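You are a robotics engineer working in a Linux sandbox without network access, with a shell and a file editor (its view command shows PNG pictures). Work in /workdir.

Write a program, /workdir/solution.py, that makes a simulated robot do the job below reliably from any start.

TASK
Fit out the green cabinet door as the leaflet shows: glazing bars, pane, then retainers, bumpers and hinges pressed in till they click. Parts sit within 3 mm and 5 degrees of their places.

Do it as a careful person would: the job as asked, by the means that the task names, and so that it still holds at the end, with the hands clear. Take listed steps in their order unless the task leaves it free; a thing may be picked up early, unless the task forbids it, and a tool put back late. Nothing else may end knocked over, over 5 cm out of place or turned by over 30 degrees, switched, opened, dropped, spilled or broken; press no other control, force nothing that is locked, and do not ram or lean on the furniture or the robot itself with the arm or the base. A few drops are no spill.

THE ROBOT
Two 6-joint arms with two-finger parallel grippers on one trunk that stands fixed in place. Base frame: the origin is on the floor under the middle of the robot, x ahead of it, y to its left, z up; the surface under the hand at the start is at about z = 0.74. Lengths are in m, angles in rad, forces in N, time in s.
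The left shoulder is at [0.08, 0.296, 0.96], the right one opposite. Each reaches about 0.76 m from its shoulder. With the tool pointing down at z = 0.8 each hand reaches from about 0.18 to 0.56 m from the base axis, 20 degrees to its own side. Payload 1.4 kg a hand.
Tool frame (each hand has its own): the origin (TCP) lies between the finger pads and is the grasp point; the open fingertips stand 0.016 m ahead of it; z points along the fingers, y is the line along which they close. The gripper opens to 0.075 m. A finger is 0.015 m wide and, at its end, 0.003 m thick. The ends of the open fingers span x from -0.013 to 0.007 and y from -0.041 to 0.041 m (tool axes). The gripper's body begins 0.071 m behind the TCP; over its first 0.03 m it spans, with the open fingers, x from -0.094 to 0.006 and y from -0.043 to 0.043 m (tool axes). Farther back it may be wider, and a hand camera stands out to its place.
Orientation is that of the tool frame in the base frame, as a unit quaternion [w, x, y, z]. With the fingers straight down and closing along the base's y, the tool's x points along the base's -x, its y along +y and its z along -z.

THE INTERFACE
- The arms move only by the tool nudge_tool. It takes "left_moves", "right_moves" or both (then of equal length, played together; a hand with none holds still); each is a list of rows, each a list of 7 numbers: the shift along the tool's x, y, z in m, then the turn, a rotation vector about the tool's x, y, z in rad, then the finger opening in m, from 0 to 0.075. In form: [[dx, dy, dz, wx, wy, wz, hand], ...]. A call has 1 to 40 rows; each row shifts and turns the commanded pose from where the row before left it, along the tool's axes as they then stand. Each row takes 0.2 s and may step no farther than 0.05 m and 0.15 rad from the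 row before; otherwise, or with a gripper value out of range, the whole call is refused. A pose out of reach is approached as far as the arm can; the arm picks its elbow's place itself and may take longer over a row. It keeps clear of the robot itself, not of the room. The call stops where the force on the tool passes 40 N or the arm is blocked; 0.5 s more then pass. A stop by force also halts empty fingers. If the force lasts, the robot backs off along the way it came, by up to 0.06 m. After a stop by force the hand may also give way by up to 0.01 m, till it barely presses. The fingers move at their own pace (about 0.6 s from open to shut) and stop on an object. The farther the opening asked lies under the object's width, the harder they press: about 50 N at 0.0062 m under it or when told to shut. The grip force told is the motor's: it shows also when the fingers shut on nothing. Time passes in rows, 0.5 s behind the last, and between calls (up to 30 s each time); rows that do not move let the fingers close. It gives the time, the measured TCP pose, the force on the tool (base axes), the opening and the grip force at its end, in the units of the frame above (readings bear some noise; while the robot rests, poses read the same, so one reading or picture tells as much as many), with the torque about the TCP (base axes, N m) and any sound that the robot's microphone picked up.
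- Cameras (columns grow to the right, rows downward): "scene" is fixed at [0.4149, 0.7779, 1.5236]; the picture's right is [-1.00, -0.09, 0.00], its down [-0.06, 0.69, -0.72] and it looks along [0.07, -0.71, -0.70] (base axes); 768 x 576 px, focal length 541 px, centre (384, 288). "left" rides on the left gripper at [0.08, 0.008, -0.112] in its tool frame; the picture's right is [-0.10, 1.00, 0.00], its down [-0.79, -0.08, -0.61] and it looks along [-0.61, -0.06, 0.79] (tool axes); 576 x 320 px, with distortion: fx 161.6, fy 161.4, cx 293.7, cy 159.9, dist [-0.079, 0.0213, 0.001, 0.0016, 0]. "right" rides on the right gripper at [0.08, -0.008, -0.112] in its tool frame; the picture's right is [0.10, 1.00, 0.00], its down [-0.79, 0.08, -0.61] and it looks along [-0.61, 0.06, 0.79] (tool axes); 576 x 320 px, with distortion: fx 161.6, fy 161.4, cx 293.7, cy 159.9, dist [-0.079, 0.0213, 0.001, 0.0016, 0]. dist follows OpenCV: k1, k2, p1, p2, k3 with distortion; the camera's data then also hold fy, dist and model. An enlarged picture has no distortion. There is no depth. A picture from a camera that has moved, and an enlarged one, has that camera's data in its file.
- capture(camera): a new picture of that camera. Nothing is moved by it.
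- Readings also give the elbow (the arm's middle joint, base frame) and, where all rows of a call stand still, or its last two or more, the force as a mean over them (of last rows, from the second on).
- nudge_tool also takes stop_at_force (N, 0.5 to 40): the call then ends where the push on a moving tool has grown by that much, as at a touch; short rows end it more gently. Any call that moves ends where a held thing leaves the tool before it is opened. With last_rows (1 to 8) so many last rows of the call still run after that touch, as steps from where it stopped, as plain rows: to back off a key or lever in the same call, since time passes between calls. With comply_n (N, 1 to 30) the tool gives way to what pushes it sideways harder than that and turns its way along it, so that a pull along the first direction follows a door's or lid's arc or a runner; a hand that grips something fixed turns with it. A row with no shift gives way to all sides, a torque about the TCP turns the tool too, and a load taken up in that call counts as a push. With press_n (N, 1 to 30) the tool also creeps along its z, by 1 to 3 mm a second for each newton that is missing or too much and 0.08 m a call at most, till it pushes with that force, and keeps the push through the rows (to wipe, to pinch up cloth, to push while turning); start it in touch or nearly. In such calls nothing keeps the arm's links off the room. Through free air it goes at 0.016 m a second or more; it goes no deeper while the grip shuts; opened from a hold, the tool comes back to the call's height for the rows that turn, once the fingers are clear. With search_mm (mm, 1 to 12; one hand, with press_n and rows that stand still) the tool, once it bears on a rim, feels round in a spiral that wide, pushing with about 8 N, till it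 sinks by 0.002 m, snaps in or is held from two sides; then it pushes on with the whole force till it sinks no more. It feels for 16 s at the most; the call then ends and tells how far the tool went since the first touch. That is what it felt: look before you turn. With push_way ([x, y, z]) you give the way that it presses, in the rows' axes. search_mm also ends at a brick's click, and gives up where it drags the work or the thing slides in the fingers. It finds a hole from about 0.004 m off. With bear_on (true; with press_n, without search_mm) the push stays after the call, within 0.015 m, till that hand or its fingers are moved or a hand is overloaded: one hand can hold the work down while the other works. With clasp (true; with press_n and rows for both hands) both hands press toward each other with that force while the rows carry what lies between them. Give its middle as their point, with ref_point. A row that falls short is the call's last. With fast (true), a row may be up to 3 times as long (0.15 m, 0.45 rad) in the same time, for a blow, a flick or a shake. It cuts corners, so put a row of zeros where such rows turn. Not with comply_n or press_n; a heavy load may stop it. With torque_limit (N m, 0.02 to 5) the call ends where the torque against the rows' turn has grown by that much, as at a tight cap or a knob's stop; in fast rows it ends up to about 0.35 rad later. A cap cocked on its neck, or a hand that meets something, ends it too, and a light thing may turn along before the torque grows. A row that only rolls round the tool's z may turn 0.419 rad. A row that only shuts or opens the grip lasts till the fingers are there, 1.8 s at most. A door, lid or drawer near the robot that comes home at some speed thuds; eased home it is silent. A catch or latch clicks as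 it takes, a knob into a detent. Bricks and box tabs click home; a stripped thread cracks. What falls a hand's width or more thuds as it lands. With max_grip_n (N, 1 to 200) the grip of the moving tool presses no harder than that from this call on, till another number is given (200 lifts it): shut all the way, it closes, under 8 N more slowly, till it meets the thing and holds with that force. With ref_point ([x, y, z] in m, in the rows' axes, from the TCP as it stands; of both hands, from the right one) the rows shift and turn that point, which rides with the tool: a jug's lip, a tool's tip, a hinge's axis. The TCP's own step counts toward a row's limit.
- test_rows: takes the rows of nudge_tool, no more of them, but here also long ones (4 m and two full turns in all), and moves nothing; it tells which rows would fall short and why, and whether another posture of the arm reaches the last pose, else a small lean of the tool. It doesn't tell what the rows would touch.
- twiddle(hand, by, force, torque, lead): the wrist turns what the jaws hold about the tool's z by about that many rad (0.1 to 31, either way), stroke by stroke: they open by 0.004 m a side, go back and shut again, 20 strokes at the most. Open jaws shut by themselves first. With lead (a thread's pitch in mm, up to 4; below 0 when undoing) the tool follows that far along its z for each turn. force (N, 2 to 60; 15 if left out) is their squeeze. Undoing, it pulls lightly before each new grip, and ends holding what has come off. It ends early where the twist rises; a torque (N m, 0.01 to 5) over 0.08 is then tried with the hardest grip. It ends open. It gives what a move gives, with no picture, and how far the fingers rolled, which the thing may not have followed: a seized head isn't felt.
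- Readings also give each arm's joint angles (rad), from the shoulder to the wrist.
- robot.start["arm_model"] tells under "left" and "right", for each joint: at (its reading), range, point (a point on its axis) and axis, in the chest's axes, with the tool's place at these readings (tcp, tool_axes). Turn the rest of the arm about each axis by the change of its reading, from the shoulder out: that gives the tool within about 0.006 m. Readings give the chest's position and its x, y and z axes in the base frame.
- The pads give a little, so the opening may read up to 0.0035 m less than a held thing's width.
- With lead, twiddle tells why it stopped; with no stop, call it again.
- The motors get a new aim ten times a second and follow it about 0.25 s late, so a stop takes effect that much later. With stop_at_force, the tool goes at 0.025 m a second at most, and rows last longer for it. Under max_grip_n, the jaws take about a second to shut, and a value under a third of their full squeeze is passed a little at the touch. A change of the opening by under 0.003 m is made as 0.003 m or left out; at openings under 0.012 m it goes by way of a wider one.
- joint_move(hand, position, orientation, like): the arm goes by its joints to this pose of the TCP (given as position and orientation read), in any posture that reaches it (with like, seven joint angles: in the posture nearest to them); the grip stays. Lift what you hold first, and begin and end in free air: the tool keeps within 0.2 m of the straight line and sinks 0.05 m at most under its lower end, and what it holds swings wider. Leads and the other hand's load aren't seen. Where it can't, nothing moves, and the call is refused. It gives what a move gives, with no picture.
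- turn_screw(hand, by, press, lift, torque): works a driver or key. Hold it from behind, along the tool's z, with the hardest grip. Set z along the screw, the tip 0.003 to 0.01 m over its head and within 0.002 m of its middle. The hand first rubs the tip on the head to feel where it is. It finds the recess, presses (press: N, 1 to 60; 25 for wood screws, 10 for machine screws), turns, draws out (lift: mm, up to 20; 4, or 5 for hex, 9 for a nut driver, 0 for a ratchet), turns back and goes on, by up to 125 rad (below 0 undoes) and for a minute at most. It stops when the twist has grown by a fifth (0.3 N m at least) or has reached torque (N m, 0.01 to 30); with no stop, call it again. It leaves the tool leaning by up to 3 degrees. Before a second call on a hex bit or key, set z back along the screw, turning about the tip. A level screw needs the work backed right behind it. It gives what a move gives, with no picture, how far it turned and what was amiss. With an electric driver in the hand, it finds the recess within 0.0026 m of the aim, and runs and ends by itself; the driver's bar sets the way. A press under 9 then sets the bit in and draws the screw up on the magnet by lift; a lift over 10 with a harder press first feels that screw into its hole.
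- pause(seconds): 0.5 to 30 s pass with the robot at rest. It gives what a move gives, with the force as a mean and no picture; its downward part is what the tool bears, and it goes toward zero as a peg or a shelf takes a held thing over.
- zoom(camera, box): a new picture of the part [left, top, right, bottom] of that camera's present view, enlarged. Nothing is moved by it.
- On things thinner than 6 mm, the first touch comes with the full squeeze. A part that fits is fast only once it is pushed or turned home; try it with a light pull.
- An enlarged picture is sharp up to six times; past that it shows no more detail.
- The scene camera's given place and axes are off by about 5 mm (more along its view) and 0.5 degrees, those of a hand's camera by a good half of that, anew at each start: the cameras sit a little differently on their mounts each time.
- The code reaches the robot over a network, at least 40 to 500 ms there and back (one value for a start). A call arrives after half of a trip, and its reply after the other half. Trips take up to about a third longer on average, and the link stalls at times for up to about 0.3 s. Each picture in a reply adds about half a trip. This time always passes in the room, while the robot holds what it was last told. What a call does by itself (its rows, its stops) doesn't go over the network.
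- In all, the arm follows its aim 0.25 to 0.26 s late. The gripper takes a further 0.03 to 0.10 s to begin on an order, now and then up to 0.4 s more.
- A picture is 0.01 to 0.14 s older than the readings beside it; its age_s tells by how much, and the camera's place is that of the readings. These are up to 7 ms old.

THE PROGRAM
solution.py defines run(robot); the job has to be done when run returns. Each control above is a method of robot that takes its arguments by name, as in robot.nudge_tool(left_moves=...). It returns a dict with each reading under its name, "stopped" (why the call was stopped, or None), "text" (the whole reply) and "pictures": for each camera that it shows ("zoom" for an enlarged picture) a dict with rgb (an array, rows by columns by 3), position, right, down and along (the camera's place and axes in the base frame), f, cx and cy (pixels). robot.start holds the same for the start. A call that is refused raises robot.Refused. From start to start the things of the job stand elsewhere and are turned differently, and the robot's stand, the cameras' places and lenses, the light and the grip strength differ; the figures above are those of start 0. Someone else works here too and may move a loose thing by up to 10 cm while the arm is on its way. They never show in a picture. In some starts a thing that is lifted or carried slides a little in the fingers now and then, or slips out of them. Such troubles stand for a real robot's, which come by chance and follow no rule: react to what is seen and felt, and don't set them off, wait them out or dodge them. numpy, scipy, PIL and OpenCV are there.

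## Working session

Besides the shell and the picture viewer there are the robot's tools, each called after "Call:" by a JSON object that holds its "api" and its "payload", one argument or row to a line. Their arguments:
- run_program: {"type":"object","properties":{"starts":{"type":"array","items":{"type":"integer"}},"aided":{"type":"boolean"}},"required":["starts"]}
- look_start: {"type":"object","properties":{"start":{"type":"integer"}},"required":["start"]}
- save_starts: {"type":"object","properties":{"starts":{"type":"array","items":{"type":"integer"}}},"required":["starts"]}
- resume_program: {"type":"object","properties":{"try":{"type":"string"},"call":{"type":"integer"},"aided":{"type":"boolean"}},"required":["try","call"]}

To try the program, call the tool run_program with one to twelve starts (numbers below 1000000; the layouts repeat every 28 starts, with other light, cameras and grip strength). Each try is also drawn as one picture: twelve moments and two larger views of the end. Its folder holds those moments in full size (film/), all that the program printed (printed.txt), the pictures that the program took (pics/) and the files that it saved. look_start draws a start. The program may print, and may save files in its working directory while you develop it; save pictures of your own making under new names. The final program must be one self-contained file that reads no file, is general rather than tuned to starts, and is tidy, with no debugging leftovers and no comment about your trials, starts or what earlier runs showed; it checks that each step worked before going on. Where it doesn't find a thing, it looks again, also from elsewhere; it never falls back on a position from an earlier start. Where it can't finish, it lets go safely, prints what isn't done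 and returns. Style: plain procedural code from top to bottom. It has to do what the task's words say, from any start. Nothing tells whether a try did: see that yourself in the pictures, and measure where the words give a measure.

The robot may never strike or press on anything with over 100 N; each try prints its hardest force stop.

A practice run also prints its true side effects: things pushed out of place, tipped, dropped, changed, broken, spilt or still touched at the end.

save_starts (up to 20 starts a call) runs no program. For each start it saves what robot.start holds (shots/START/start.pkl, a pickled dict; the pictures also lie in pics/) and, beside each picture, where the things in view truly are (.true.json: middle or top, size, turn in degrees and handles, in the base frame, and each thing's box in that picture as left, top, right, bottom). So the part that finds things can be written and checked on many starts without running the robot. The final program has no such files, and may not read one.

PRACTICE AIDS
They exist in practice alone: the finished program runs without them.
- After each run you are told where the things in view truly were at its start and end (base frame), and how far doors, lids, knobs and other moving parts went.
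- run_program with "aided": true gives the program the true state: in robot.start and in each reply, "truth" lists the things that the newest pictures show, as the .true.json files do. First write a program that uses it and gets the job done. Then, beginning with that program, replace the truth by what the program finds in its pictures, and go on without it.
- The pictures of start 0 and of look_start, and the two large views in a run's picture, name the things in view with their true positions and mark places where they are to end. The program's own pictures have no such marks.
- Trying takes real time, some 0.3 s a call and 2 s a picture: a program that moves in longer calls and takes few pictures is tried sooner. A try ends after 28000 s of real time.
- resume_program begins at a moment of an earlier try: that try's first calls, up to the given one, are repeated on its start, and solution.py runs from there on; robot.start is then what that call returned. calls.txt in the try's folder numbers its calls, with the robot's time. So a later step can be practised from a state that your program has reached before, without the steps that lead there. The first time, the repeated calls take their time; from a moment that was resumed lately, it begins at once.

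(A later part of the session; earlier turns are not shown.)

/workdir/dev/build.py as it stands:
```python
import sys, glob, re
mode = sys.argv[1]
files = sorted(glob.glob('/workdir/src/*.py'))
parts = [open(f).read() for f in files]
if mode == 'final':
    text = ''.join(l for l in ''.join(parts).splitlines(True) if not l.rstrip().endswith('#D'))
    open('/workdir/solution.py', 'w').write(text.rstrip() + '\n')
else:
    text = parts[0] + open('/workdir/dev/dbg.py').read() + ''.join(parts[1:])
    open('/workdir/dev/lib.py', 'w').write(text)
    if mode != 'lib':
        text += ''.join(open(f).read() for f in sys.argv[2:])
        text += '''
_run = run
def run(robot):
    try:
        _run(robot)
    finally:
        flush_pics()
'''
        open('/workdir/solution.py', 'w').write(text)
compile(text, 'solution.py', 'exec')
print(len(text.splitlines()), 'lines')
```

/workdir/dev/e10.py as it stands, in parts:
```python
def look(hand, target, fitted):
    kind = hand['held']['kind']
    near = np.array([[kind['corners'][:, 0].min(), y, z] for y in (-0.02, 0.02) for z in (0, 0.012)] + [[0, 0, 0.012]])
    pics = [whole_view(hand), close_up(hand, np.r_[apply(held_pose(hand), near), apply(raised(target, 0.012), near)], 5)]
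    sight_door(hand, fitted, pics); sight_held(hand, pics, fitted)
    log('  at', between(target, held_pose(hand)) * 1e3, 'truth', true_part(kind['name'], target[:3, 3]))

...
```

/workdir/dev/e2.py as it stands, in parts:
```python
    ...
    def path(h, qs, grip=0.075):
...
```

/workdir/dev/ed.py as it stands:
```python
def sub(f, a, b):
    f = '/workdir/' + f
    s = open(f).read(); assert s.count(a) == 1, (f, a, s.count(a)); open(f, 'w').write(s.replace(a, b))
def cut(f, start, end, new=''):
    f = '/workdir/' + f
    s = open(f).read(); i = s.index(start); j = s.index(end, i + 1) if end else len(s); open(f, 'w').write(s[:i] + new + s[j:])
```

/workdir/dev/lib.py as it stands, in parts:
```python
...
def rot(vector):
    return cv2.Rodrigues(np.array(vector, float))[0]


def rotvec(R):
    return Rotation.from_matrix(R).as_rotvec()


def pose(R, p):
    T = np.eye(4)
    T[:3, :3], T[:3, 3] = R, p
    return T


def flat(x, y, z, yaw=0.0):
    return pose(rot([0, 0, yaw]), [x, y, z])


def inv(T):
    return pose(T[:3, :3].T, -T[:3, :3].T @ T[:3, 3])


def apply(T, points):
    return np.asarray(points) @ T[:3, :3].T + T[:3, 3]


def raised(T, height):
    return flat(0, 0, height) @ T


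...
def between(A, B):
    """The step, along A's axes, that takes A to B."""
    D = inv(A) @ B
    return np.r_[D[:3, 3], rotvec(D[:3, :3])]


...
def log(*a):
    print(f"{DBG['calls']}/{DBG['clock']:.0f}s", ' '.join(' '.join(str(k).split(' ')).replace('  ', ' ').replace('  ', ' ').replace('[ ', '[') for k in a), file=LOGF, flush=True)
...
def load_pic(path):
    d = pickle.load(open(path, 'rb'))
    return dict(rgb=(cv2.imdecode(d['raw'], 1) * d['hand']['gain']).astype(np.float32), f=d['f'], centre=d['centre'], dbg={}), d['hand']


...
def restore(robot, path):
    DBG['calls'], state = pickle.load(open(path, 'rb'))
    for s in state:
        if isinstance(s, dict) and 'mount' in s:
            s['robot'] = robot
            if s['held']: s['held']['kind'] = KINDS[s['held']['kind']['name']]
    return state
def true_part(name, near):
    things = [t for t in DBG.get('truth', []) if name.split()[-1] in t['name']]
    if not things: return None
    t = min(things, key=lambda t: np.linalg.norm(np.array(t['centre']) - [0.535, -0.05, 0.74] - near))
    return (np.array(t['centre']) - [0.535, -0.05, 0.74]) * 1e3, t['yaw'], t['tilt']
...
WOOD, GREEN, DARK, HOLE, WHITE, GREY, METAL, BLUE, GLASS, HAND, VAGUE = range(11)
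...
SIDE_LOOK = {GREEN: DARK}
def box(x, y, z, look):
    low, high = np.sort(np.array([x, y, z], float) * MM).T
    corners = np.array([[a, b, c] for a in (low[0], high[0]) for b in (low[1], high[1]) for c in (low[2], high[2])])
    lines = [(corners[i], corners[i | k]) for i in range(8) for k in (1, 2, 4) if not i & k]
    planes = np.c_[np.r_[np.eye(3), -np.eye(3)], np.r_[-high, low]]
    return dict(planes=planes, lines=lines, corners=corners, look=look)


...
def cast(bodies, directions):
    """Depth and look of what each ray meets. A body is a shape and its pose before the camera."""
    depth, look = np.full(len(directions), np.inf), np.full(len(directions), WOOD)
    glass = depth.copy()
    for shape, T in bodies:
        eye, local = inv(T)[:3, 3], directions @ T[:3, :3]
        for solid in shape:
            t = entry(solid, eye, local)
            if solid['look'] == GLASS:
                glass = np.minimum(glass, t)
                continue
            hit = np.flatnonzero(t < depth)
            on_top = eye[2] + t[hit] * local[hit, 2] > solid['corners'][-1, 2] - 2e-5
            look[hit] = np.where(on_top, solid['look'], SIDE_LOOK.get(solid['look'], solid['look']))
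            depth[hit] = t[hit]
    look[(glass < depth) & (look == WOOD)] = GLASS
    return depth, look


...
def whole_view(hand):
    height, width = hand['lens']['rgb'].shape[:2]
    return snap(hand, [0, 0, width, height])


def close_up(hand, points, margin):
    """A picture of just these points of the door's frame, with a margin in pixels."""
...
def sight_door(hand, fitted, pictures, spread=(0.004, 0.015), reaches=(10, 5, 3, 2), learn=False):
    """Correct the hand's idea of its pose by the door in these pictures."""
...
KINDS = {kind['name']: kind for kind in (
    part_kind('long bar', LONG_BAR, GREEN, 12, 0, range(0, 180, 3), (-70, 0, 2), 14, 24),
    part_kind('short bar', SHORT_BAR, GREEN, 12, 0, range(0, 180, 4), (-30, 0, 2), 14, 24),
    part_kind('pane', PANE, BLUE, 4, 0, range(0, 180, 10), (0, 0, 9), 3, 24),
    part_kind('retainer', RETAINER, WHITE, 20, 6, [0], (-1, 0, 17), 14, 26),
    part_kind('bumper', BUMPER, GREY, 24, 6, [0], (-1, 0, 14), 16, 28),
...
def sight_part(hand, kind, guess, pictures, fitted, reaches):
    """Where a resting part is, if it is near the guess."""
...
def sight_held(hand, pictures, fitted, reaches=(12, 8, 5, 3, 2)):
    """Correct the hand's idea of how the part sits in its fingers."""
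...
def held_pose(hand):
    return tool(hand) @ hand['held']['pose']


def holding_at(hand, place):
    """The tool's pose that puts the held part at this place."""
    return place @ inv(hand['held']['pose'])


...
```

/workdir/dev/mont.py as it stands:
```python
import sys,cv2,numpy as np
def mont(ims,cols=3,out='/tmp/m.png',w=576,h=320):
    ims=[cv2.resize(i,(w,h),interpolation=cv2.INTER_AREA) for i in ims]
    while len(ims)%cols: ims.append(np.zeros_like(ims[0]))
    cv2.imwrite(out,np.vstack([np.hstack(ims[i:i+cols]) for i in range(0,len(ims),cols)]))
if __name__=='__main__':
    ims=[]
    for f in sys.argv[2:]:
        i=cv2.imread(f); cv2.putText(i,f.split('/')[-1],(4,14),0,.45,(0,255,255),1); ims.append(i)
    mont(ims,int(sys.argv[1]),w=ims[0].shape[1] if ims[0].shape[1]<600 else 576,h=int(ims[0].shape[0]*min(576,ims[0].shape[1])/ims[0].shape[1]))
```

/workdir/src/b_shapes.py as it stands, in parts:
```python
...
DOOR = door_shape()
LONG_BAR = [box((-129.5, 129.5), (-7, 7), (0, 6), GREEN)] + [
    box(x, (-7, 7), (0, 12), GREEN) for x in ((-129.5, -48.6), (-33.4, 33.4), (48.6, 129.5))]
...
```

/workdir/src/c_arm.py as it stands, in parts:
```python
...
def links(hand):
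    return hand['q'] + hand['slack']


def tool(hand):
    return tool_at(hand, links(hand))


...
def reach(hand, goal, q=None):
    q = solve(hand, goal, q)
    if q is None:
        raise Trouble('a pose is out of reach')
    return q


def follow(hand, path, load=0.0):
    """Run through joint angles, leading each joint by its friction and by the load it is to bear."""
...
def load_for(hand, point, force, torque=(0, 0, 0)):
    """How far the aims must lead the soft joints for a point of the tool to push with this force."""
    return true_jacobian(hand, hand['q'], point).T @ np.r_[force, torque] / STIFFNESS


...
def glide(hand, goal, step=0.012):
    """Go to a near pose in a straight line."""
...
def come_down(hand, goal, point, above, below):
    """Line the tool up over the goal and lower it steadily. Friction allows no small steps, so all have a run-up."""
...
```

View /workdir/start0/pics/000_scene.png

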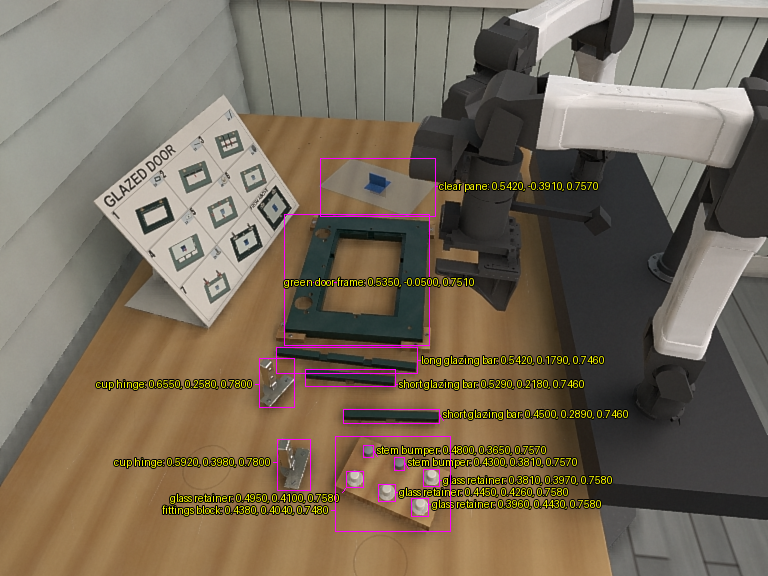

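```bash
cd /workdir; nproc; ls runs runs/013_start0 runs/013_start0/my; tail -n 60 runs/013_start0/log.txt | cut -c1-200; cat dev/raw.py
```

```text
2
runs:
002_start0
003_start0
004_start0
004_start17
004_start18
005_start0
006_start0
007_start0
008_start0
008_start13
008_start14
008_start17
008_start18
009_start0
009_start13
010_start0
010_start14
011_start14
012_start14
013_start0
013_start14

runs/013_start0:
calls.txt
ck_long.pkl
film
film.png
log.txt
my
pics
printed.txt
solution.py

runs/013_start0/my:
0003.jpg
0003.pkl
0005.jpg
0005.pkl
0006.jpg
0006.pkl
0007.jpg
0007.pkl
0009.jpg
0009.pkl
0010.jpg
0010.pkl
0011.jpg
0011.pkl
0013.jpg
0013.pkl
0014.jpg
0014.pkl
0015.jpg
0015.pkl
0017.jpg
0017.pkl
0018.jpg
0018.pkl
0019.jpg
0019.pkl
0021.jpg
0021.pkl
0022.jpg
0022.pkl
0023.jpg
0023.pkl
0025.jpg
0025.pkl
0027.jpg
0027.pkl
0030.jpg
0030.pkl
0032.jpg
0032.pkl
0040.jpg
0040.pkl
0044.jpg
0044.pkl
0045.jpg
0045.pkl
0047.jpg
0047.pkl
0048.jpg
0048.pkl
0068.jpg
0068.pkl
0069.jpg
0069.pkl
0071.jpg
0071.pkl
0072.jpg
0072.pkl
0093.jpg
0093.pkl
0094.jpg
0094.pkl
0097.jpg
0097.pkl
23/29s  res [0.2 0.6 -0.3 1.5 0.4 -2.7]
23/29s  res [0.6 0.3 -0.1 -2.7 -1.4 0.4]
27/37s  part 0.97 388 [7.2 232.8 -2.7] [0.3 1.9 -2.7 1.2 -0.3 12.2]
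27/37s  part 0.79 304 [26.6 232.3 -1.7] [5. 0.7 -1.7 1. 0.4 11.9]
27/37s  part 0.85 313 [-17.8 234.2 -1.7] [1.2 2.7 -1.7 1.2 0.3 12.1]
27/37s PICK long bar [7.2 232.8 -2.7] yaw -2 tilt 35
30/43s  part 0.97 294 [7.7 230.6 -1.4] [0.6 -2.3 1.3 -0.2 -1. -2. ]
32/45s  part 0.94 307 [7.6 230.1 -0.7] [-0.1 -0.5 0.7 -0.8 -1.3 0.6]
36/52s  grasp miss [0.9 0.9 0.8 -0.9 -4.2 2.8]
37/54s  width 0.0131 50.1 [-49. -0.9 57.4]
40/57s  held 0.7 129 [-0.6 0.1 -0.1 -1.5 -3.3 6.1]
42/63s  travel lead [5.7 21.5 -24. 14.1 -12.4 -12.2]
45/65s  door 0.88 2554 [0.1 -0.5 0.1 3.2 -0.3 -2.5]
45/65s  held 0.97 203 [1.3 -0. 0. 8.3 -5.8 1.2]
45/65s  at [0.7 -1.7 37.6 6.6 -0.1 -1.1] truth (array([-2., 2., 49.]), -90.0, 1)
45/65s CHECKPOINT long 45
48/67s  door 0.9 2471 [0.2 0.9 0. 0.4 -0.2 1.5]
48/67s  held 1.0 232 [0. 0.1 0.2 8.4 -2.1 0.3]
48/67s  at [0.2 1.2 25.2 14.4 -0.5 -2.6] truth (array([1., 3., 36.]), -90.0, 1)
52/75s LAND [-0.4 0.6 14.1] [-0.4 2.3 14.7]
53/76s  rub 0 1 0 2.0 [-0.8 0.1 13.9] [-0.8 1.4 12.6]
54/77s  rub -1 -1 0 2.0 [-1.2 0.2 14.6] [-1.2 0.7 14.4]
55/79s  rub -2 0 0 2.0 [-2.4 -0.6 14.2] [-2.4 -1.8 13. ]
56/80s  rub -1 0 1 2.0 [-3. -0.2 14.6] [-3. 1.4 12.7]
57/81s  rub -1 0 -1 2.0 [-3.7 1.7 14. ] [-3.8 -0.8 9.4]
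58/82s  rub 0 1 0 4.0 [-3.4 1.9 14.4] [-3.4 0.7 10.2]
59/84s  rub -1 -1 0 4.0 [-3.6 1.5 14.8] [-3.6 0.3 14.2]
60/85s  rub -2 0 0 4.0 [-6.5 -0.1 14.1] [-6.5 -2.4 10.9]
61/86s  rub -1 0 1 4.0 [-7.1 -0.5 14.5] [-7.5 12.5 9.8]
62/88s  rub -1 0 -1 4.0 [-8.9 -1.7 14.4] [-9.2 -11.9 6.4]
63/89s  rub 0 1 0 6.0 [-7.9 -2.2 14.2] [-8. 1.8 5.7]
64/90s  rub -1 -1 0 6.0 [-8.4 -2.2 14.5] [-8.4 -0.4 11. ]
65/92s  rub -2 0 0 6.0 [-10.9 -2. 14.2] [-10.9 -3. 10.9]
66/93s  rub -1 0 1 6.0 [-10.4 -3.2 14.6] [-11.2 16.7 9.4]
67/95s  rub -1 0 -1 6.0 [-11.6 -1.1 14.8] [-12.2 -17.3 6.8]
69/95s  door 0.89 1910 [0. -0.1 0.6 -1.6 0.1 0.2]
69/95s  held 0.83 227 [-3.3 0.2 0. -2.9 21.5 -4.3]
69/95s  at [-15. -8.8 11.7 -42.1 51.9 -66.4] truth (array([-9., 14., 23.]), -94.0, 4)
72/97s  door 0.89 2186 [-0. -0.4 -1.3 2.4 1.8 0.6]
72/97s  held 0.93 241 [3.6 -0.1 -0.4 5.7 -16.7 5.2]
72/97s  at [3.2 -2.8 15.6 -5.5 -4.5 2.3] truth (array([-3., 0., 27.]), -90.0, 2)
77/106s LAND [1.3 2.7 13.6] [1.3 3.7 12.1]
78/107s  rub 0 1 0 2.0 [-0.8 3.5 13.6] [-0.8 3.8 11.2]
79/108s  rub -1 -1 0 2.0 [-1. 3.3 14.2] [-1. 3.1 13.4]
80/110s  rub -2 0 0 2.0 [-5.5 -3.5 14.7] [-5.5 -4.7 10.2]
81/111s  rub -1 0 1 2.0 [-5.7 -3.5 14.2] [-5.8 4. 9.5]
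82/112s  rub -1 0 -1 2.0 [-7.1 -3. 14.1] [-7.3 -6.6 5.5]
83/113s  rub 0 1 0 4.0 [-5.9 -2.5 13.7] [-6. -0. 5.8]
84/115s  rub -1 -1 0 4.0 [-6.5 -2.8 13.7] [-6.6 -1.9 9.4]
85/116s  rub -2 0 0 4.0 [-7.6 -2.7 13. ] [-7.7 -4.3 8.3]
86/117s  rub -1 0 1 4.0 [-7.1 -2.9 14.2] [-7.5 9.5 8.7]
87/119s  rub -1 0 -1 4.0 [-8.6 -2.6 13.8] [-9. -13.4 4.4]
88/120s  rub 0 1 0 6.0 [-4.8 2.5 14.1] [-4.9 4.3 7.3]
89/121s  rub -1 -1 0 6.0 [-5.6 2.1 14. ] [-5.7 0.6 11.8]
90/123s  rub -2 0 0 6.0 [-11.4 -0.6 13.2] [-11.4 -3.3 9.5]
91/124s  rub -1 0 1 6.0 [-11.3 -2.1 13.9] [-12.1 16.2 8.3]
92/125s  rub -1 0 -1 6.0 [-12.7 -0.6 14. ] [-13.3 -15.6 4.8]
94/125s  door 0.89 1921 [0.3 0.2 1.5 -2.3 -2.6 -0.4]
94/125s  held 0.81 225 [-3.5 0.1 0.3 -4.4 18.7 -5.5]
94/125s  at [-16.6 -7.4 11.5 -39.5 53.2 -63.6] truth (array([-7., 16., 22.]), -94.0, 4)
import sys
sys.path.insert(0, '/workdir/dev')
from lib import *
from mont import mont
# usage: raw.py COLS SCALE run/NNNN ...
cols, k = int(sys.argv[1]), float(sys.argv[2]); ims = []
for a in sys.argv[3:]:
    over = a.endswith('o'); r, n = a.rstrip('o').split('/')
    import glob
    r = glob.glob(f'/workdir/runs/{int(r.split("_")[0]):03d}_start{r.split("_")[1]}')[0]
    if over: im = cv2.resize(cv2.imread(f'{r}/my/{int(n):04d}.jpg'), (int(576 * k), int(320 * k)), interpolation=cv2.INTER_AREA)
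    else: im = cv2.resize(np.clip(load_pic(f'{r}/my/{int(n):04d}.pkl')[0]['rgb'], 0, 255).astype(np.uint8)[..., ::-1], (int(576 * k), int(320 * k)), interpolation=cv2.INTER_CUBIC)
    cv2.putText(im, a, (4, 14), 0, .45, (0, 255, 255), 1); ims.append(im)
mont(ims, cols, w=int(576 * k), h=int(320 * k))
```

```bash
cd /workdir; python3 dev/build.py lib; python3 dev/raw.py 2 1.3 13_0/47 13_0/48 13_14/50 13_14/51; tail -n 75 runs/013_start14/log.txt | head -n 24 | cut -c1-160
```

```text
934 lines
14/26s  door 0.82 1551 [0.2 0.3 -0.3 -1. -0.7 -0. ]
17/31s  door 0.91 700 [0.5 1.1 -1.1 2. 0.9 -3. ]
18/31s  door 0.89 2090 [0.3 -0.1 0. 0.7 1. 0.9]
19/31s mount [144.4 150.5 407.7 130.5] [3.2 -2.4 0.2] [0.3, 0.3]
21/35s  door 0.95 740 [-0.9 -1.9 5.9 -2.3 -4.1 0.1]
22/35s  door 0.9 2015 [0.6 -0.5 -1. -0.9 -0.8 0.6]
22/35s errors [16.2 -15.6 1.9 2.8 -2.1 -10.5 -4.7 -6.3 11. 27.7 13.8 5.4 2.9 -0.9 2.4 3. 2.3 0. 4.3 6.8 2.2 -0.3 1.6 0.4 -1.5] door in base [526.9 -47.7 737.2]
22/35s  res [-0.8 -1.2 1. 5.1 0.6 2.4]
22/35s  res [0.4 0.2 -0.3 -1.2 -1.8 1. ]
22/35s  res [-0.2 0.1 1. -1. 0.7 -1.2]
22/35s  res [-0.2 0.3 -1.1 -0.4 -1.5 -1.6]
22/35s  res [0.1 0.6 -0.7 0.6 0.5 -1.6]
22/35s  res [0.7 -0. 0.1 -1.5 -1.6 0.7]
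24/40s  part 0.99 302 [-66.1 247.8 -1.9] [3.9 -1.8 -1.9 -0.5 0.3 -22.7]
24/40s  part 0.69 256 [-99.4 247. -1.2] [-3.4 -2.3 -1.2 -0.7 0. -22.9]
24/40s  part 0.86 254 [-49.5 248.5 -1.1] [-3.6 -2.7 -1.1 -0.6 -0.2 -22.7]
24/40s PICK long bar [-66.1 247.8 -1.9] yaw 2 tilt 29
27/47s  part 0.04 11 [-69.1 266.2 -2.3] [-2.4 18.4 -0.4 -0.1 0. 132.7]
27/47s TROUBLE the long bar is no longer where it was
32/56s  part 0.92 271 [-132.2 264.9 -1.4] [1.8 -0.7 -1.4 -0.6 0.2 22.9]
32/56s  part 0.74 226 [-109.6 265.4 -1.1] [-1.6 -0.2 -1.1 -0.8 -0.3 22.4]
32/56s PICK long bar [-132.2 264.9 -1.4] yaw 1 tilt 29
35/63s  part 0.99 200 [-130. 263.8 -0.7] [2.1 -1.2 0.8 -0.3 -1.4 -2.7]
37/66s  part 0.78 217 [-127. 263.1 -2.3] [3. -0.8 -1.6 -0.8 -7.5 1.8]
```

View /tmp/m.png

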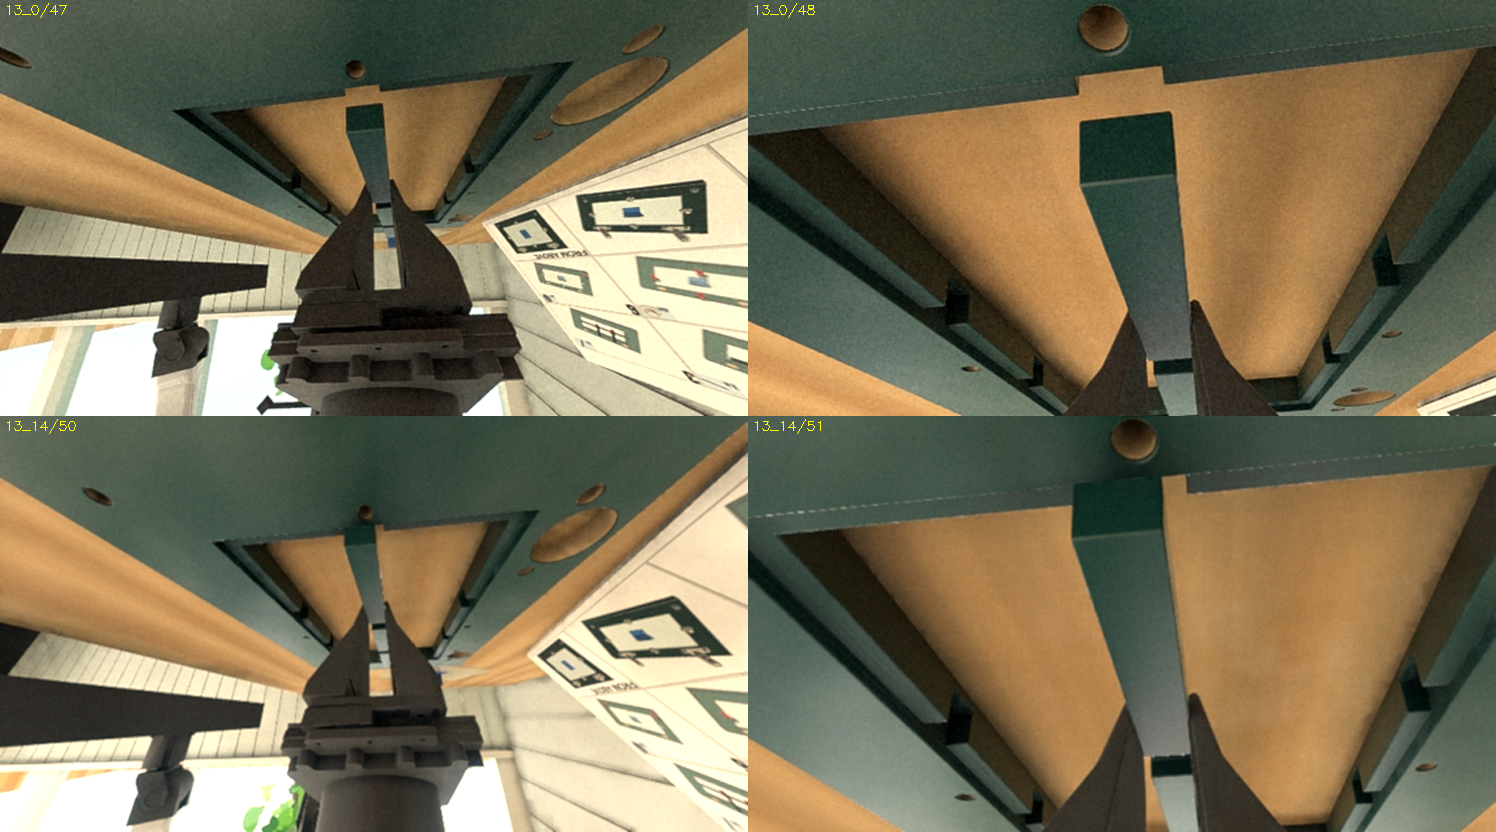

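```bash
cd /workdir; grep -n "held\|width\|at \[" runs/013_start14/log.txt | head -12 | cut -c1-160; python3 dev/raw.py 2 1.3 13_14/35o 13_14/37o 13_14/43o 13_14/48o
```

```text
32:40/72s  width 0.013 59.6 [-51.9 1.1 53.6]
33:43/75s  held 0.72 146 [1. -0.8 2.2 -2.3 -31.6 3. ]
35:48/85s  held 0.85 213 [-0.4 -0.1 0.1 -2.7 3.3 -1.6]
36:48/85s  at [-2.1 -5.3 29.9 -20.5 14.5 -6.5] truth (array([-5., 7., 42.]), -91.0, 3)
39:51/88s  held 0.78 231 [0.2 -0. 0.1 -0.5 -1.7 0.5]
40:51/88s  at [-0.9 -3.5 17. -13.4 4.3 6.2] truth (array([-3., 6., 29.]), -90.0, 2)
58:73/120s  held 0.78 190 [0.7 0.1 -0.1 0.7 -5. 1.3]
59:73/120s  at [-10.4 -9.9 8.5 -30.9 25.6 -57.4] truth (array([-9., 16., 21.]), -94.0, 4)
61:76/123s  held 0.83 217 [-0.4 -0.1 0.1 -0. 2.3 -0.8]
62:76/123s  at [-3.8 -5.8 10.3 -23. 21.5 1. ] truth (array([-5., 9., 23.]), -90.0, 3)
80:98/155s  held 0.79 193 [0.4 0.1 -0.2 1.1 -0.2 1.1]
81:98/155s  at [-10.7 -10.3 8. -31.9 30.4 -63.6] truth (array([-9., 16., 20.]), -94.0, 4)
```

View /tmp/m.png

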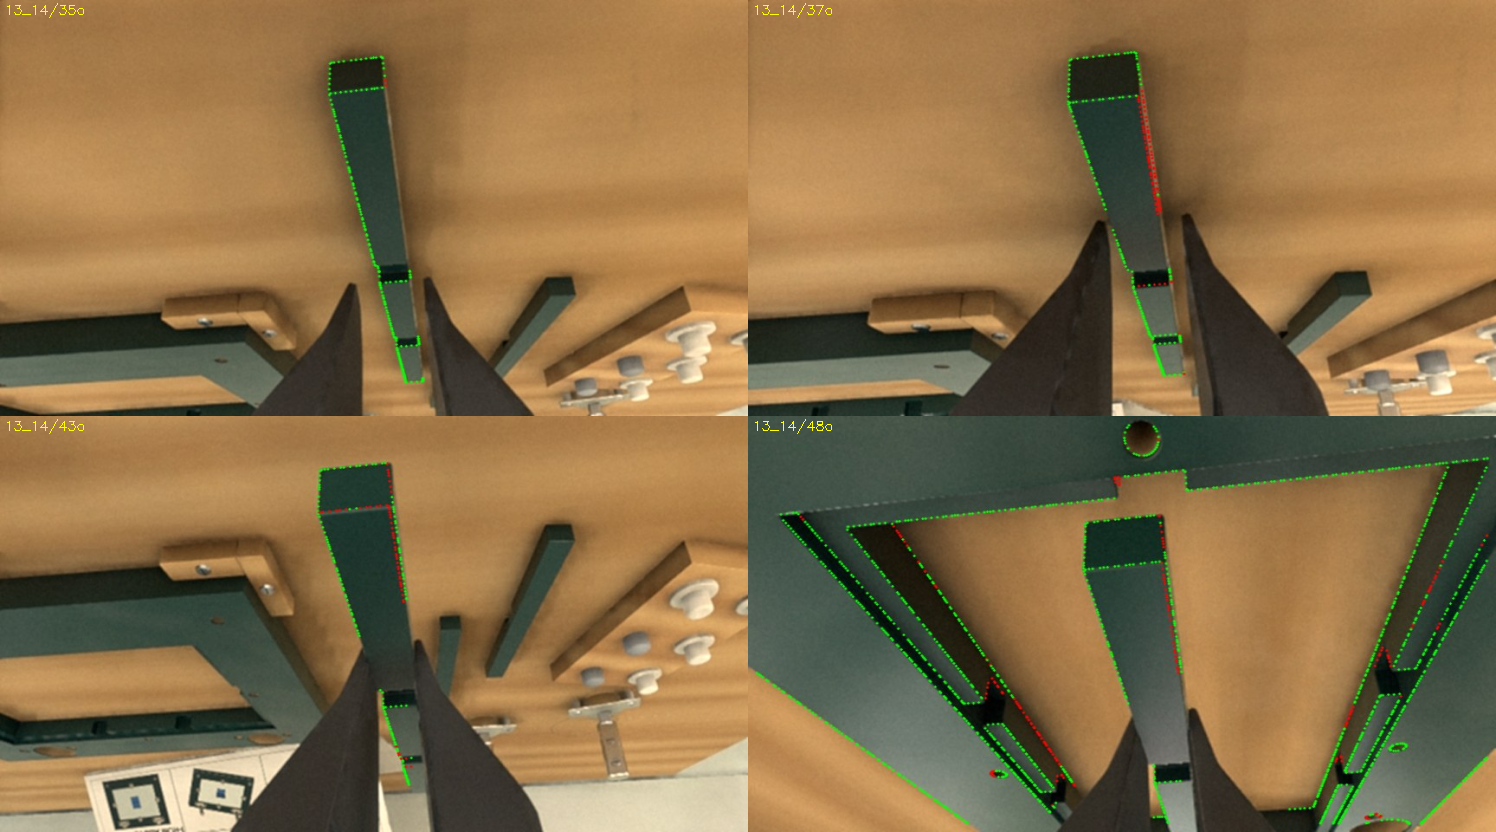

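```bash
cd /workdir; cat dev/ed.py; python3 - <<'E'
import sys; sys.path.insert(0,'dev')
from ed import *
f='src/d_see.py'
sub(f,'''            look[hit] = np.where(on_top, solid['look'], SIDE_LOOK.get(solid['look'], solid['look']))
''','''            if solid['look'] == GREEN:
                # A painted side that is seen at a glancing angle mirrors what lies behind it.
                face = (solid['planes'] @ np.c_[eye + t[hit, None] * local[hit], np.ones(len(hit))].T).argmax(0)
                shows = on_top | (np.abs(local[hit, face % 3]) > 0.1 * np.linalg.norm(local[hit], axis=1))
                hit, on_top = hit[shows], on_top[shows]
            look[hit] = np.where(on_top, solid['look'], SIDE_LOOK.get(solid['look'], solid['look']))
''')
E
python3 dev/build.py lib
cat > dev/t4.py <<'E'
import sys; sys.path.insert(0,'/workdir/dev')
from lib import *
import lib
lib.log=lambda *a: print(*a)
for run,ns in (('013_start14',(35,37)),('013_start0',(30,32))):
    place={'013_start14':flat(-.1322,.2649,-.0014,0.02),'013_start0':flat(.0072,.2328,-.0027,-.035)}[run]
    for n in ns:
        p,h=load_pic(f'/workdir/runs/{run}/my/{n:04d}.pkl')
        place=sight_part(h,KINDS['long bar'],place,[p],[],(20,12,8,5,3))
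for run,ns in (('013_start14',(43,48,51)),('013_start0',(40,45,48))):
    for n in ns:
        p,h=load_pic(f'/workdir/runs/{run}/my/{n:04d}.pkl')
        h['held']['kind']=KINDS['long bar']
        sight_held(h,[p],[]); print('   ',h['held']['pose'][:3,3]*1e3, rotvec(h['held']['pose'][:3,:3])*1e3, apply(held_pose(h),[-.1295,0,0])*1e3)
E
python3 dev/t4.py
```

```text
def sub(f, a, b):
    f = '/workdir/' + f
    s = open(f).read(); assert s.count(a) == 1, (f, a, s.count(a)); open(f, 'w').write(s.replace(a, b))
def cut(f, start, end, new=''):
    f = '/workdir/' + f
    s = open(f).read(); i = s.index(start); j = s.index(end, i + 1) if end else len(s); open(f, 'w').write(s[:i] + new + s[j:])
939 lines
  part 0.96 291 [-128.5  263.4   -2.4] [ 3.7 -1.5 -1.  -0.5 -6.   1.3]
  part 0.93 276 [-127.5  263.3   -1.4] [ 1.  -0.1  1.  -0.2 -4.3  1.4]
  part 0.99 438 [  8.  230.5  -1.6] [ 0.9 -2.3  1.1 -0.6 -2.5 -7.1]
  part 0.95 428 [  7.7 230.   -0.7] [-0.2 -0.5  0.9 -0.7  0.3  0.6]
  held 0.87 154 [ -0.6  -0.7   2.3   0.6 -18.8  -0.2]
    [-52.5  -0.7  51.3] [    0.5 -2658.      0.8] [-259.9  261.    93.5]
  held 0.92 143 [-1.5  0.2  0.5  5.6 10.3 -2.8]
    [-52.6  -0.6  51. ] [    0.8 -2660.5     4.4] [ -3.  132.4  38.9]
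  held 0.95 143 [-1.6  0.3  0.5  3.5  9.5 -1.6]
    [-52.3  -0.6  50.8] [   -0.1 -2658.     -2. ] [ -3.8 132.2  25.2]
  held 0.75 156 [-0.5  0.1 -0.2 -0.9 -3.4  5.8]
    [-48.4   0.1  57.3] [   -7.7 -2529.9     1.1] [-127.   236.2   95.8]
  held 0.87 129 [-0.3 -0.1  0.2  1.7  0.3 -1.7]
    [-48.3   0.   56.8] [   -5.4 -2529.5     2.1] [ -1.5 130.8  43.2]
  held 0.88 151 [-1.4  0.   0.3 -1.9  4.8 -1.8]
    [-48.4   0.1  56.8] [   -4.9 -2530.7     8.4] [  1.7 129.8  31.1]
```

```bash
cd /workdir; python3 - <<'E'
import json,glob
for s in (0,14):
    f=glob.glob(f'shots/{s}/pics/*scene*.true.json')[0]
    d=json.load(open(f)); d=d if isinstance(d,list) else d.get('things',d)
    for t in d:
        if any(k in t['name'] for k in ('door','long','pane')): print(s,{k:v for k,v in t.items() if k!='box'})
E
python3 dev/raw.py 2 1.3 13_14/48 13_14/51o
```

```text
0 {'name': 'long glazing bar', 'centre': [0.542, 0.179, 0.746], 'size': [0.259, 0.014, 0.012], 'yaw': -3.0, 'tilt': 0, 'foot_top_z': [0.74, 0.752]}
0 {'name': 'clear pane', 'centre': [0.542, -0.391, 0.757], 'size': [0.258, 0.158, 0.034], 'yaw': -24.0, 'tilt': 0, 'foot_top_z': [0.74, 0.774]}
0 {'name': 'green door frame', 'centre': [0.535, -0.05, 0.751], 'size': [0.36, 0.26, 0.022], 'yaw': -90.0, 'tilt': 0, 'foot_top_z': [0.74, 0.762]}
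14 {'name': 'long glazing bar', 'centre': [0.471, 0.196, 0.746], 'size': [0.259, 0.014, 0.012], 'yaw': 2.0, 'tilt': 0, 'foot_top_z': [0.74, 0.752]}
14 {'name': 'clear pane', 'centre': [0.645, -0.394, 0.757], 'size': [0.258, 0.158, 0.034], 'yaw': -29.0, 'tilt': 0, 'foot_top_z': [0.74, 0.774]}
14 {'name': 'green door frame', 'centre': [0.535, -0.05, 0.751], 'size': [0.36, 0.26, 0.022], 'yaw': -90.0, 'tilt': 0, 'foot_top_z': [0.74, 0.762]}
```

```bash
cd /workdir; cat > dev/t4.py <<'E'
import sys; sys.path.insert(0,'/workdir/dev')
from lib import *
import lib
for w,top in ((7,12),(6.8,11.8),(6.6,11.8),(6.6,12)):
  K=dict(KINDS['long bar'],shape=[box((-129.5, 129.5), (-w, w), (12-top, 6), GREEN)] + [box(x, (-w, w), (12-top, top), GREEN) for x in ((-129.5, -48.6), (-33.4, 33.4), (48.6, 129.5))])
  print(w,top)
  for run,ns in (('013_start14',((48,-5,7,42),(51,-3,6,29),(76,-5,9,23))),('013_start0',((45,-2,2,49),(48,1,3,36),(72,-3,0,27)))):
    for n,*tr in ns:
        p0,h=load_pic(f'/workdir/runs/{run}/my/{n-1:04d}.pkl')
        p,h=load_pic(f'/workdir/runs/{run}/my/{n:04d}.pkl')
        h['held']['kind']=K
        sight_door(h,[],[p0,p])
        sight_held(h,[p],[]);sight_held(h,[p],[],(3,2)); print('   ',apply(held_pose(h),[0,0,.006])*1e3-tr+[0,0,5], between(flat(0,0,0,-np.pi/2),held_pose(h))[3:]*57.3)
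E
python3 dev/t4.py
```

```text
7 12
    [ 0.1 -3.8  4.3] [-0.5  1.2 -0.4]
    [-0.1 -3.4  4.5] [-0.4  0.9  0.2]
    [-0.4 -3.3  3.8] [-1.   2.  -0.1]
    [ 0.2 -1.2  4.7] [ 0.   0.3 -0.2]
    [ 0.1 -1.8  5.3] [ 0.2  0.4 -0.3]
    [ 0.3 -1.8  4.7] [-1.   0.1  0. ]
6.8 11.8
    [ 0.1 -1.8  5. ] [-0.3  2.  -0.7]
    [-0.2 -1.2  5.2] [-0.3  1.7  0. ]
    [-0.4 -1.3  4.5] [-0.8  2.7 -0.3]
    [0.1 0.6 5.2] [ 0.   0.9 -0.4]
    [0.1 0.1 5.7] [ 0.2  0.9 -0.4]
    [0.2 0.2 5.2] [-1.   0.7 -0.2]
6.6 11.8
    [0.  0.7 5.5] [-0.5  2.9 -0.9]
    [-0.2  0.9  5.6] [-0.2  2.4 -0.2]
    [-0.3  0.8  5. ] [-0.8  3.5 -0.5]
    [0.1 2.4 5.4] [ 0.1  1.4 -0.5]
    [-0.1  1.9  5.9] [ 0.3  1.5 -0.6]
    [0.1 2.1 5.4] [-0.8  1.3 -0.4]
6.6 12
    [-0.   0.6  5.3] [-0.6  2.9 -0.9]
    [-0.2  0.9  5.4] [-0.2  2.4 -0.2]
    [-0.4  0.9  4.8] [-0.9  3.5 -0.5]
    [0.1 2.5 5.2] [ 0.2  1.4 -0.5]
    [-0.1  1.9  5.7] [ 0.3  1.5 -0.6]
    [0.1 2.1 5.2] [-0.9  1.3 -0.4]
```

```bash
cd /workdir; python3 - <<'E'
import sys; sys.path.insert(0,'dev')
from ed import *
f='src/b_shapes.py'
cut(f,'LONG_BAR =','PANE =','''BAR = (-6.75, 6.75)  # what shows of a bar's width between its bevels
LONG_BAR = [box((-129.5, 129.5), BAR, (0, 6), GREEN)] + [
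    box(x, BAR, (0, 12), GREEN) for x in ((-129.5, -48.6), (-33.4, 33.4), (48.6, 129.5))]
SHORT_BAR = [box((-79.5, 79.5), BAR, (6, 12), GREEN)] + [
    box(x, BAR, (0, 12), GREEN) for x in ((-79.5, -7.6), (7.6, 79.5))]
''')
E
cat > dev/e11.py <<'E'
def look(hand, target, fitted):
    kind = hand['held']['kind']
    near = np.array([[kind['corners'][:, 0].min(), y, z] for y in (-0.02, 0.02) for z in (0, 0.012)] + [[0, 0, 0.012]])
    pics = [whole_view(hand), close_up(hand, np.r_[apply(held_pose(hand), near), apply(raised(target, 0.012), near)], 5)]
    sight_door(hand, fitted, pics); sight_held(hand, pics[1:], fitted)
    log('  at', *(ends(hand, target) * 1e3), 'truth', true_part(kind['name'], target[:3, 3]))

def ends(hand, target):
    half = hand['held']['kind']['corners'][:, 0].max()
    return apply(inv(target) @ held_pose(hand), [[-half, 0, 0], [half, 0, 0]]) - [[-half, 0, 0], [half, 0, 0]]

def bar_at(target, half, near, far):
    return target @ pose(rot([0, (near[2] - far[1]) / (2 * half), (far[0] - near[1]) / (2 * half)]), np.array(near) - [half, 0, 0]) @ flat(half, 0, 0)

def rub(hand, place, load, count):
    q0, q1 = links(hand), reach(hand, holding_at(hand, place))
    follow(hand, [q0 + (q1 - q0) * (k + 1) / count for k in range(count)], load)

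def run(robot):
    s = 0 if abs(robot.start['clock'] - 65) < 5 else 14
    left, right, target, fitted = restore(robot, f'/workdir/runs/013_start{s}/ck_long.pkl')
    hand = left; kind = hand['held']['kind']; half = kind['corners'][:, 0].max()
    look(hand, target, fitted)
    R = target[:3, :3]
    for trial, (e1, e2) in enumerate(((0, 0), (0.002, -0.004), (-0.002, 0.004))):
        glide(hand, holding_at(hand, bar_at(target, half, [0.004, e1, 0.028], [e2, 0.04]))); look(hand, target, fitted)
        nearp, farp = (apply(hand['held']['pose'], [x, 0, 0]) for x in (-half, half))
        come_down(hand, holding_at(hand, bar_at(target, half, [0.004, e1, 0.012], [e2, 0.026])), nearp, 0.012, 0.004)
        log('LAND', *(ends(hand, target) * 1e3))
        for y in (e1, 0.002, -0.002, 0.004, -0.004, 0):
            z = ends(hand, target)[0, 2]
            if z < 0.007: y = ends(hand, target)[0, 1]
            rub(hand, bar_at(target, half, [-0.001, y, max(z - 0.002, 0)], [e2, 0.026]), load_for(hand, nearp, R @ [-0.7, 0, -2.5]), 5)
            log('  near', y * 1e3, *(ends(hand, target) * 1e3))
            if ends(hand, target)[0, 2] < 0.003: break
        look(hand, target, fitted)
        for y in (e2, 0.003, -0.003, 0.006, -0.006, 0):
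            near, far = ends(hand, target)
            rub(hand, bar_at(target, half, near, [y, max(min(far[2], 0.012) - 0.004, 0)]), load_for(hand, nearp, R @ [-0.7, 0, -2]) + load_for(hand, farp, [0, 0, -0.7]), 6)
            log('  far', y * 1e3, *(ends(hand, target) * 1e3))
            if ends(hand, target)[1, 2] < 0.003: break
        look(hand, target, fitted)
        glide(hand, raised(tool(hand), 0.03), 0.005)
E
python3 dev/build.py dev dev/e11.py
```

```text
990 lines
```

Call:
{"api": "resume_program", "payload": {
  "try": "013_start0",
  "call": 45,
  "aided": true
}}

```text
start 0: the program ran to its end; ended at 154 s after 64 calls; force stops 0; side effects: long bar is still touched; picture: runs/014_start0/film.png
truly, at the start (base frame, m): long glazing bar middle [0.542, 0.179, 0.746], turned -3.0 degrees; short glazing bar middle [0.529, 0.218, 0.746], turned -91.0 degrees; short glazing bar middle [0.45, 0.289, 0.746], turned -86.0 degrees; clear pane middle [0.542, -0.391, 0.757], turned -24.0 degrees; glass retainer middle [0.396, 0.443, 0.758], turned -108.0 degrees; glass retainer middle [0.445, 0.426, 0.758], turned -108.0 degrees; glass retainer middle [0.495, 0.41, 0.758], turned -108.0 degrees; glass retainer middle [0.381, 0.397, 0.758], turned -108.0 degrees; stem bumper middle [0.43, 0.381, 0.757], turned -108.0 degrees; stem bumper middle [0.48, 0.365, 0.757], turned -108.0 degrees; cup hinge middle [0.655, 0.258, 0.78], turned -116.0 degrees; cup hinge middle [0.592, 0.398, 0.78], turned -95.0 degrees; fittings block middle [0.438, 0.404, 0.748], turned -108.0 degrees; green door frame middle [0.535, -0.05, 0.751], turned -90.0 degrees
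truly, at the end (base frame, m): long glazing bar middle [0.53, -0.047, 0.776], turned -90.0 degrees; short glazing bar middle [0.529, 0.218, 0.746], turned -91.0 degrees; short glazing bar middle [0.45, 0.289, 0.746], turned -86.0 degrees; clear pane middle [0.542, -0.391, 0.757], turned -24.0 degrees; glass retainer middle [0.396, 0.443, 0.758], turned -108.0 degrees; glass retainer middle [0.445, 0.426, 0.758], turned -108.0 degrees; glass retainer middle [0.495, 0.41, 0.758], turned -108.0 degrees; glass retainer middle [0.381, 0.397, 0.758], turned -108.0 degrees; stem bumper middle [0.43, 0.381, 0.757], turned -108.0 degrees; stem bumper middle [0.48, 0.365, 0.757], turned -108.0 degrees; cup hinge middle [0.655, 0.258, 0.78], turned -116.0 degrees; cup hinge middle [0.592, 0.398, 0.78], turned -95.0 degrees; green door frame middle [0.535, -0.049, 0.751], turned -90.0 degrees; leaflet middle [0.864, -0.099, 0.873], turned -103.0 degrees; fittings block middle [0.438, 0.404, 0.748], turned -108.0 degrees
```

```bash
cd /workdir; d=$(ls -d runs/* | tail -1); echo $d; grep -v "door\|held" $d/log.txt | cut -c1-160
```

```text
runs/014_start0
47/0s  at [-3. -1. 40.2] [-3.1 -2.6 35.9] truth None
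50/67s  at [2.3 -1.3 24.7] [2. -0.6 36.2] truth (array([-2., -2., 42.]), -90.0, 3)
54/76s LAND [2.4 0.4 11.6] [2.2 1.4 23.2]
55/77s  near 0.0 [-0.6 0.6 2.3] [-1.1 -0.5 18.1]
57/77s  at [-0.3 -0.3 2. ] [-0.8 -2.3 17.3] truth (array([-1., 1., 21.]), -90.0, 3)
58/80s  far 0.0 [-1.5 -0.2 1. ] [-1.7 -1.8 9.2]
59/82s  far 3.0 [-1. 0. 1.] [-1.1 -0.5 9.4]
60/84s  far -3.0 [-0.6 0.8 0.6] [-0.8 -1.1 8.6]
61/86s  far 6.0 [-2.8 0.4 -0.5] [-2.8 1.8 0.5]
63/86s  at [0.5 -0.5 -0.5] [0.5 0.4 1.9] truth (array([0., 1., 12.]), -90.0, 1)
67/90s  at [-0.3 1.3 28.2] [-0.5 -4.2 36.8] truth (array([-1., 0., 43.]), -91.0, 2)
72/100s LAND [3.5 4.2 12.5] [3.1 -1. 26. ]
73/102s  near 2.0 [2.5 4. 12.5] [1.9 -3.5 28. ]
74/103s  near 2.0 [0.7 2.7 11.7] [0.2 -5.2 27.2]
75/105s  near -2.0 [0.9 2.7 12.5] [0.3 -2.5 30.4]
76/107s  near 4.0 [-0.9 2.3 11.7] [-1.5 -6.1 26.6]
77/108s  near -4.0 [-1. 2.3 12.8] [-1.4 0.3 28.3]
78/110s  near 0.0 [-1.8 1.5 11.4] [-2.2 -4. 23.8]
80/110s  at [-0.5 1.7 12.3] [-0.8 -4.1 24.4] truth (array([-1., 1., 29.]), -91.0, 3)
81/113s  far -4.0 [-1.6 2.3 13.9] [-1.7 -2.4 11.4]
82/115s  far 3.0 [-0.7 1.5 13.6] [-0.8 -0.7 11.1]
83/117s  far -3.0 [-0.6 1.8 13.7] [-0.6 -1.2 10.3]
84/119s  far 6.0 [-2. -0.1 14.4] [-2.2 1.7 4.4]
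85/121s  far -6.0 [-1.9 0.6 13.7] [-2.3 -0.9 -0.9]
87/121s  at [-1.2 0.1 12.6] [-1.5 -0.6 -0.4] truth (array([0., 1., 17.]), -90.0, 3)
91/125s  at [0.6 -3.7 23.9] [0.4 2.3 32.3] truth (array([-1., -1., 39.]), -88.0, 2)
96/134s LAND [3.3 0. 12.2] [2.8 6.7 26.2]
97/136s  near -2.0 [-1.6 -1.3 6. ] [-2. 1.7 20.2]
98/138s  near -1.3396338671417631 [-1.3 -1.3 -0.2] [-2.1 2.6 19.2]
100/138s  at [0.1 -0.2 0.1] [-0.7 3.7 21. ] truth (array([2., 1., 22.]), -89.0, 5)
101/141s  far 4.0 [-1.1 0.1 1.2] [-1.3 4.8 10.6]
102/143s  far 3.0 [-1.2 0.9 2. ] [-1.3 4.5 10.7]
103/144s  far -3.0 [-1.4 1.1 2.5] [-1.6 1.3 10.1]
104/146s  far 6.0 [-1. 1.3 1.7] [-1.1 2.8 9.8]
105/148s  far -6.0 [-2.1 1.4 0.8] [-2.1 -0.3 4.7]
106/150s  far 0.0 [-3.9 2. 0.4] [-3.9 1.7 -0.7]
108/150s  at [0.3 0.2 -0.5] [0.3 -0.6 1.1] truth (array([0., 1., 12.]), -90.0, 0)
```

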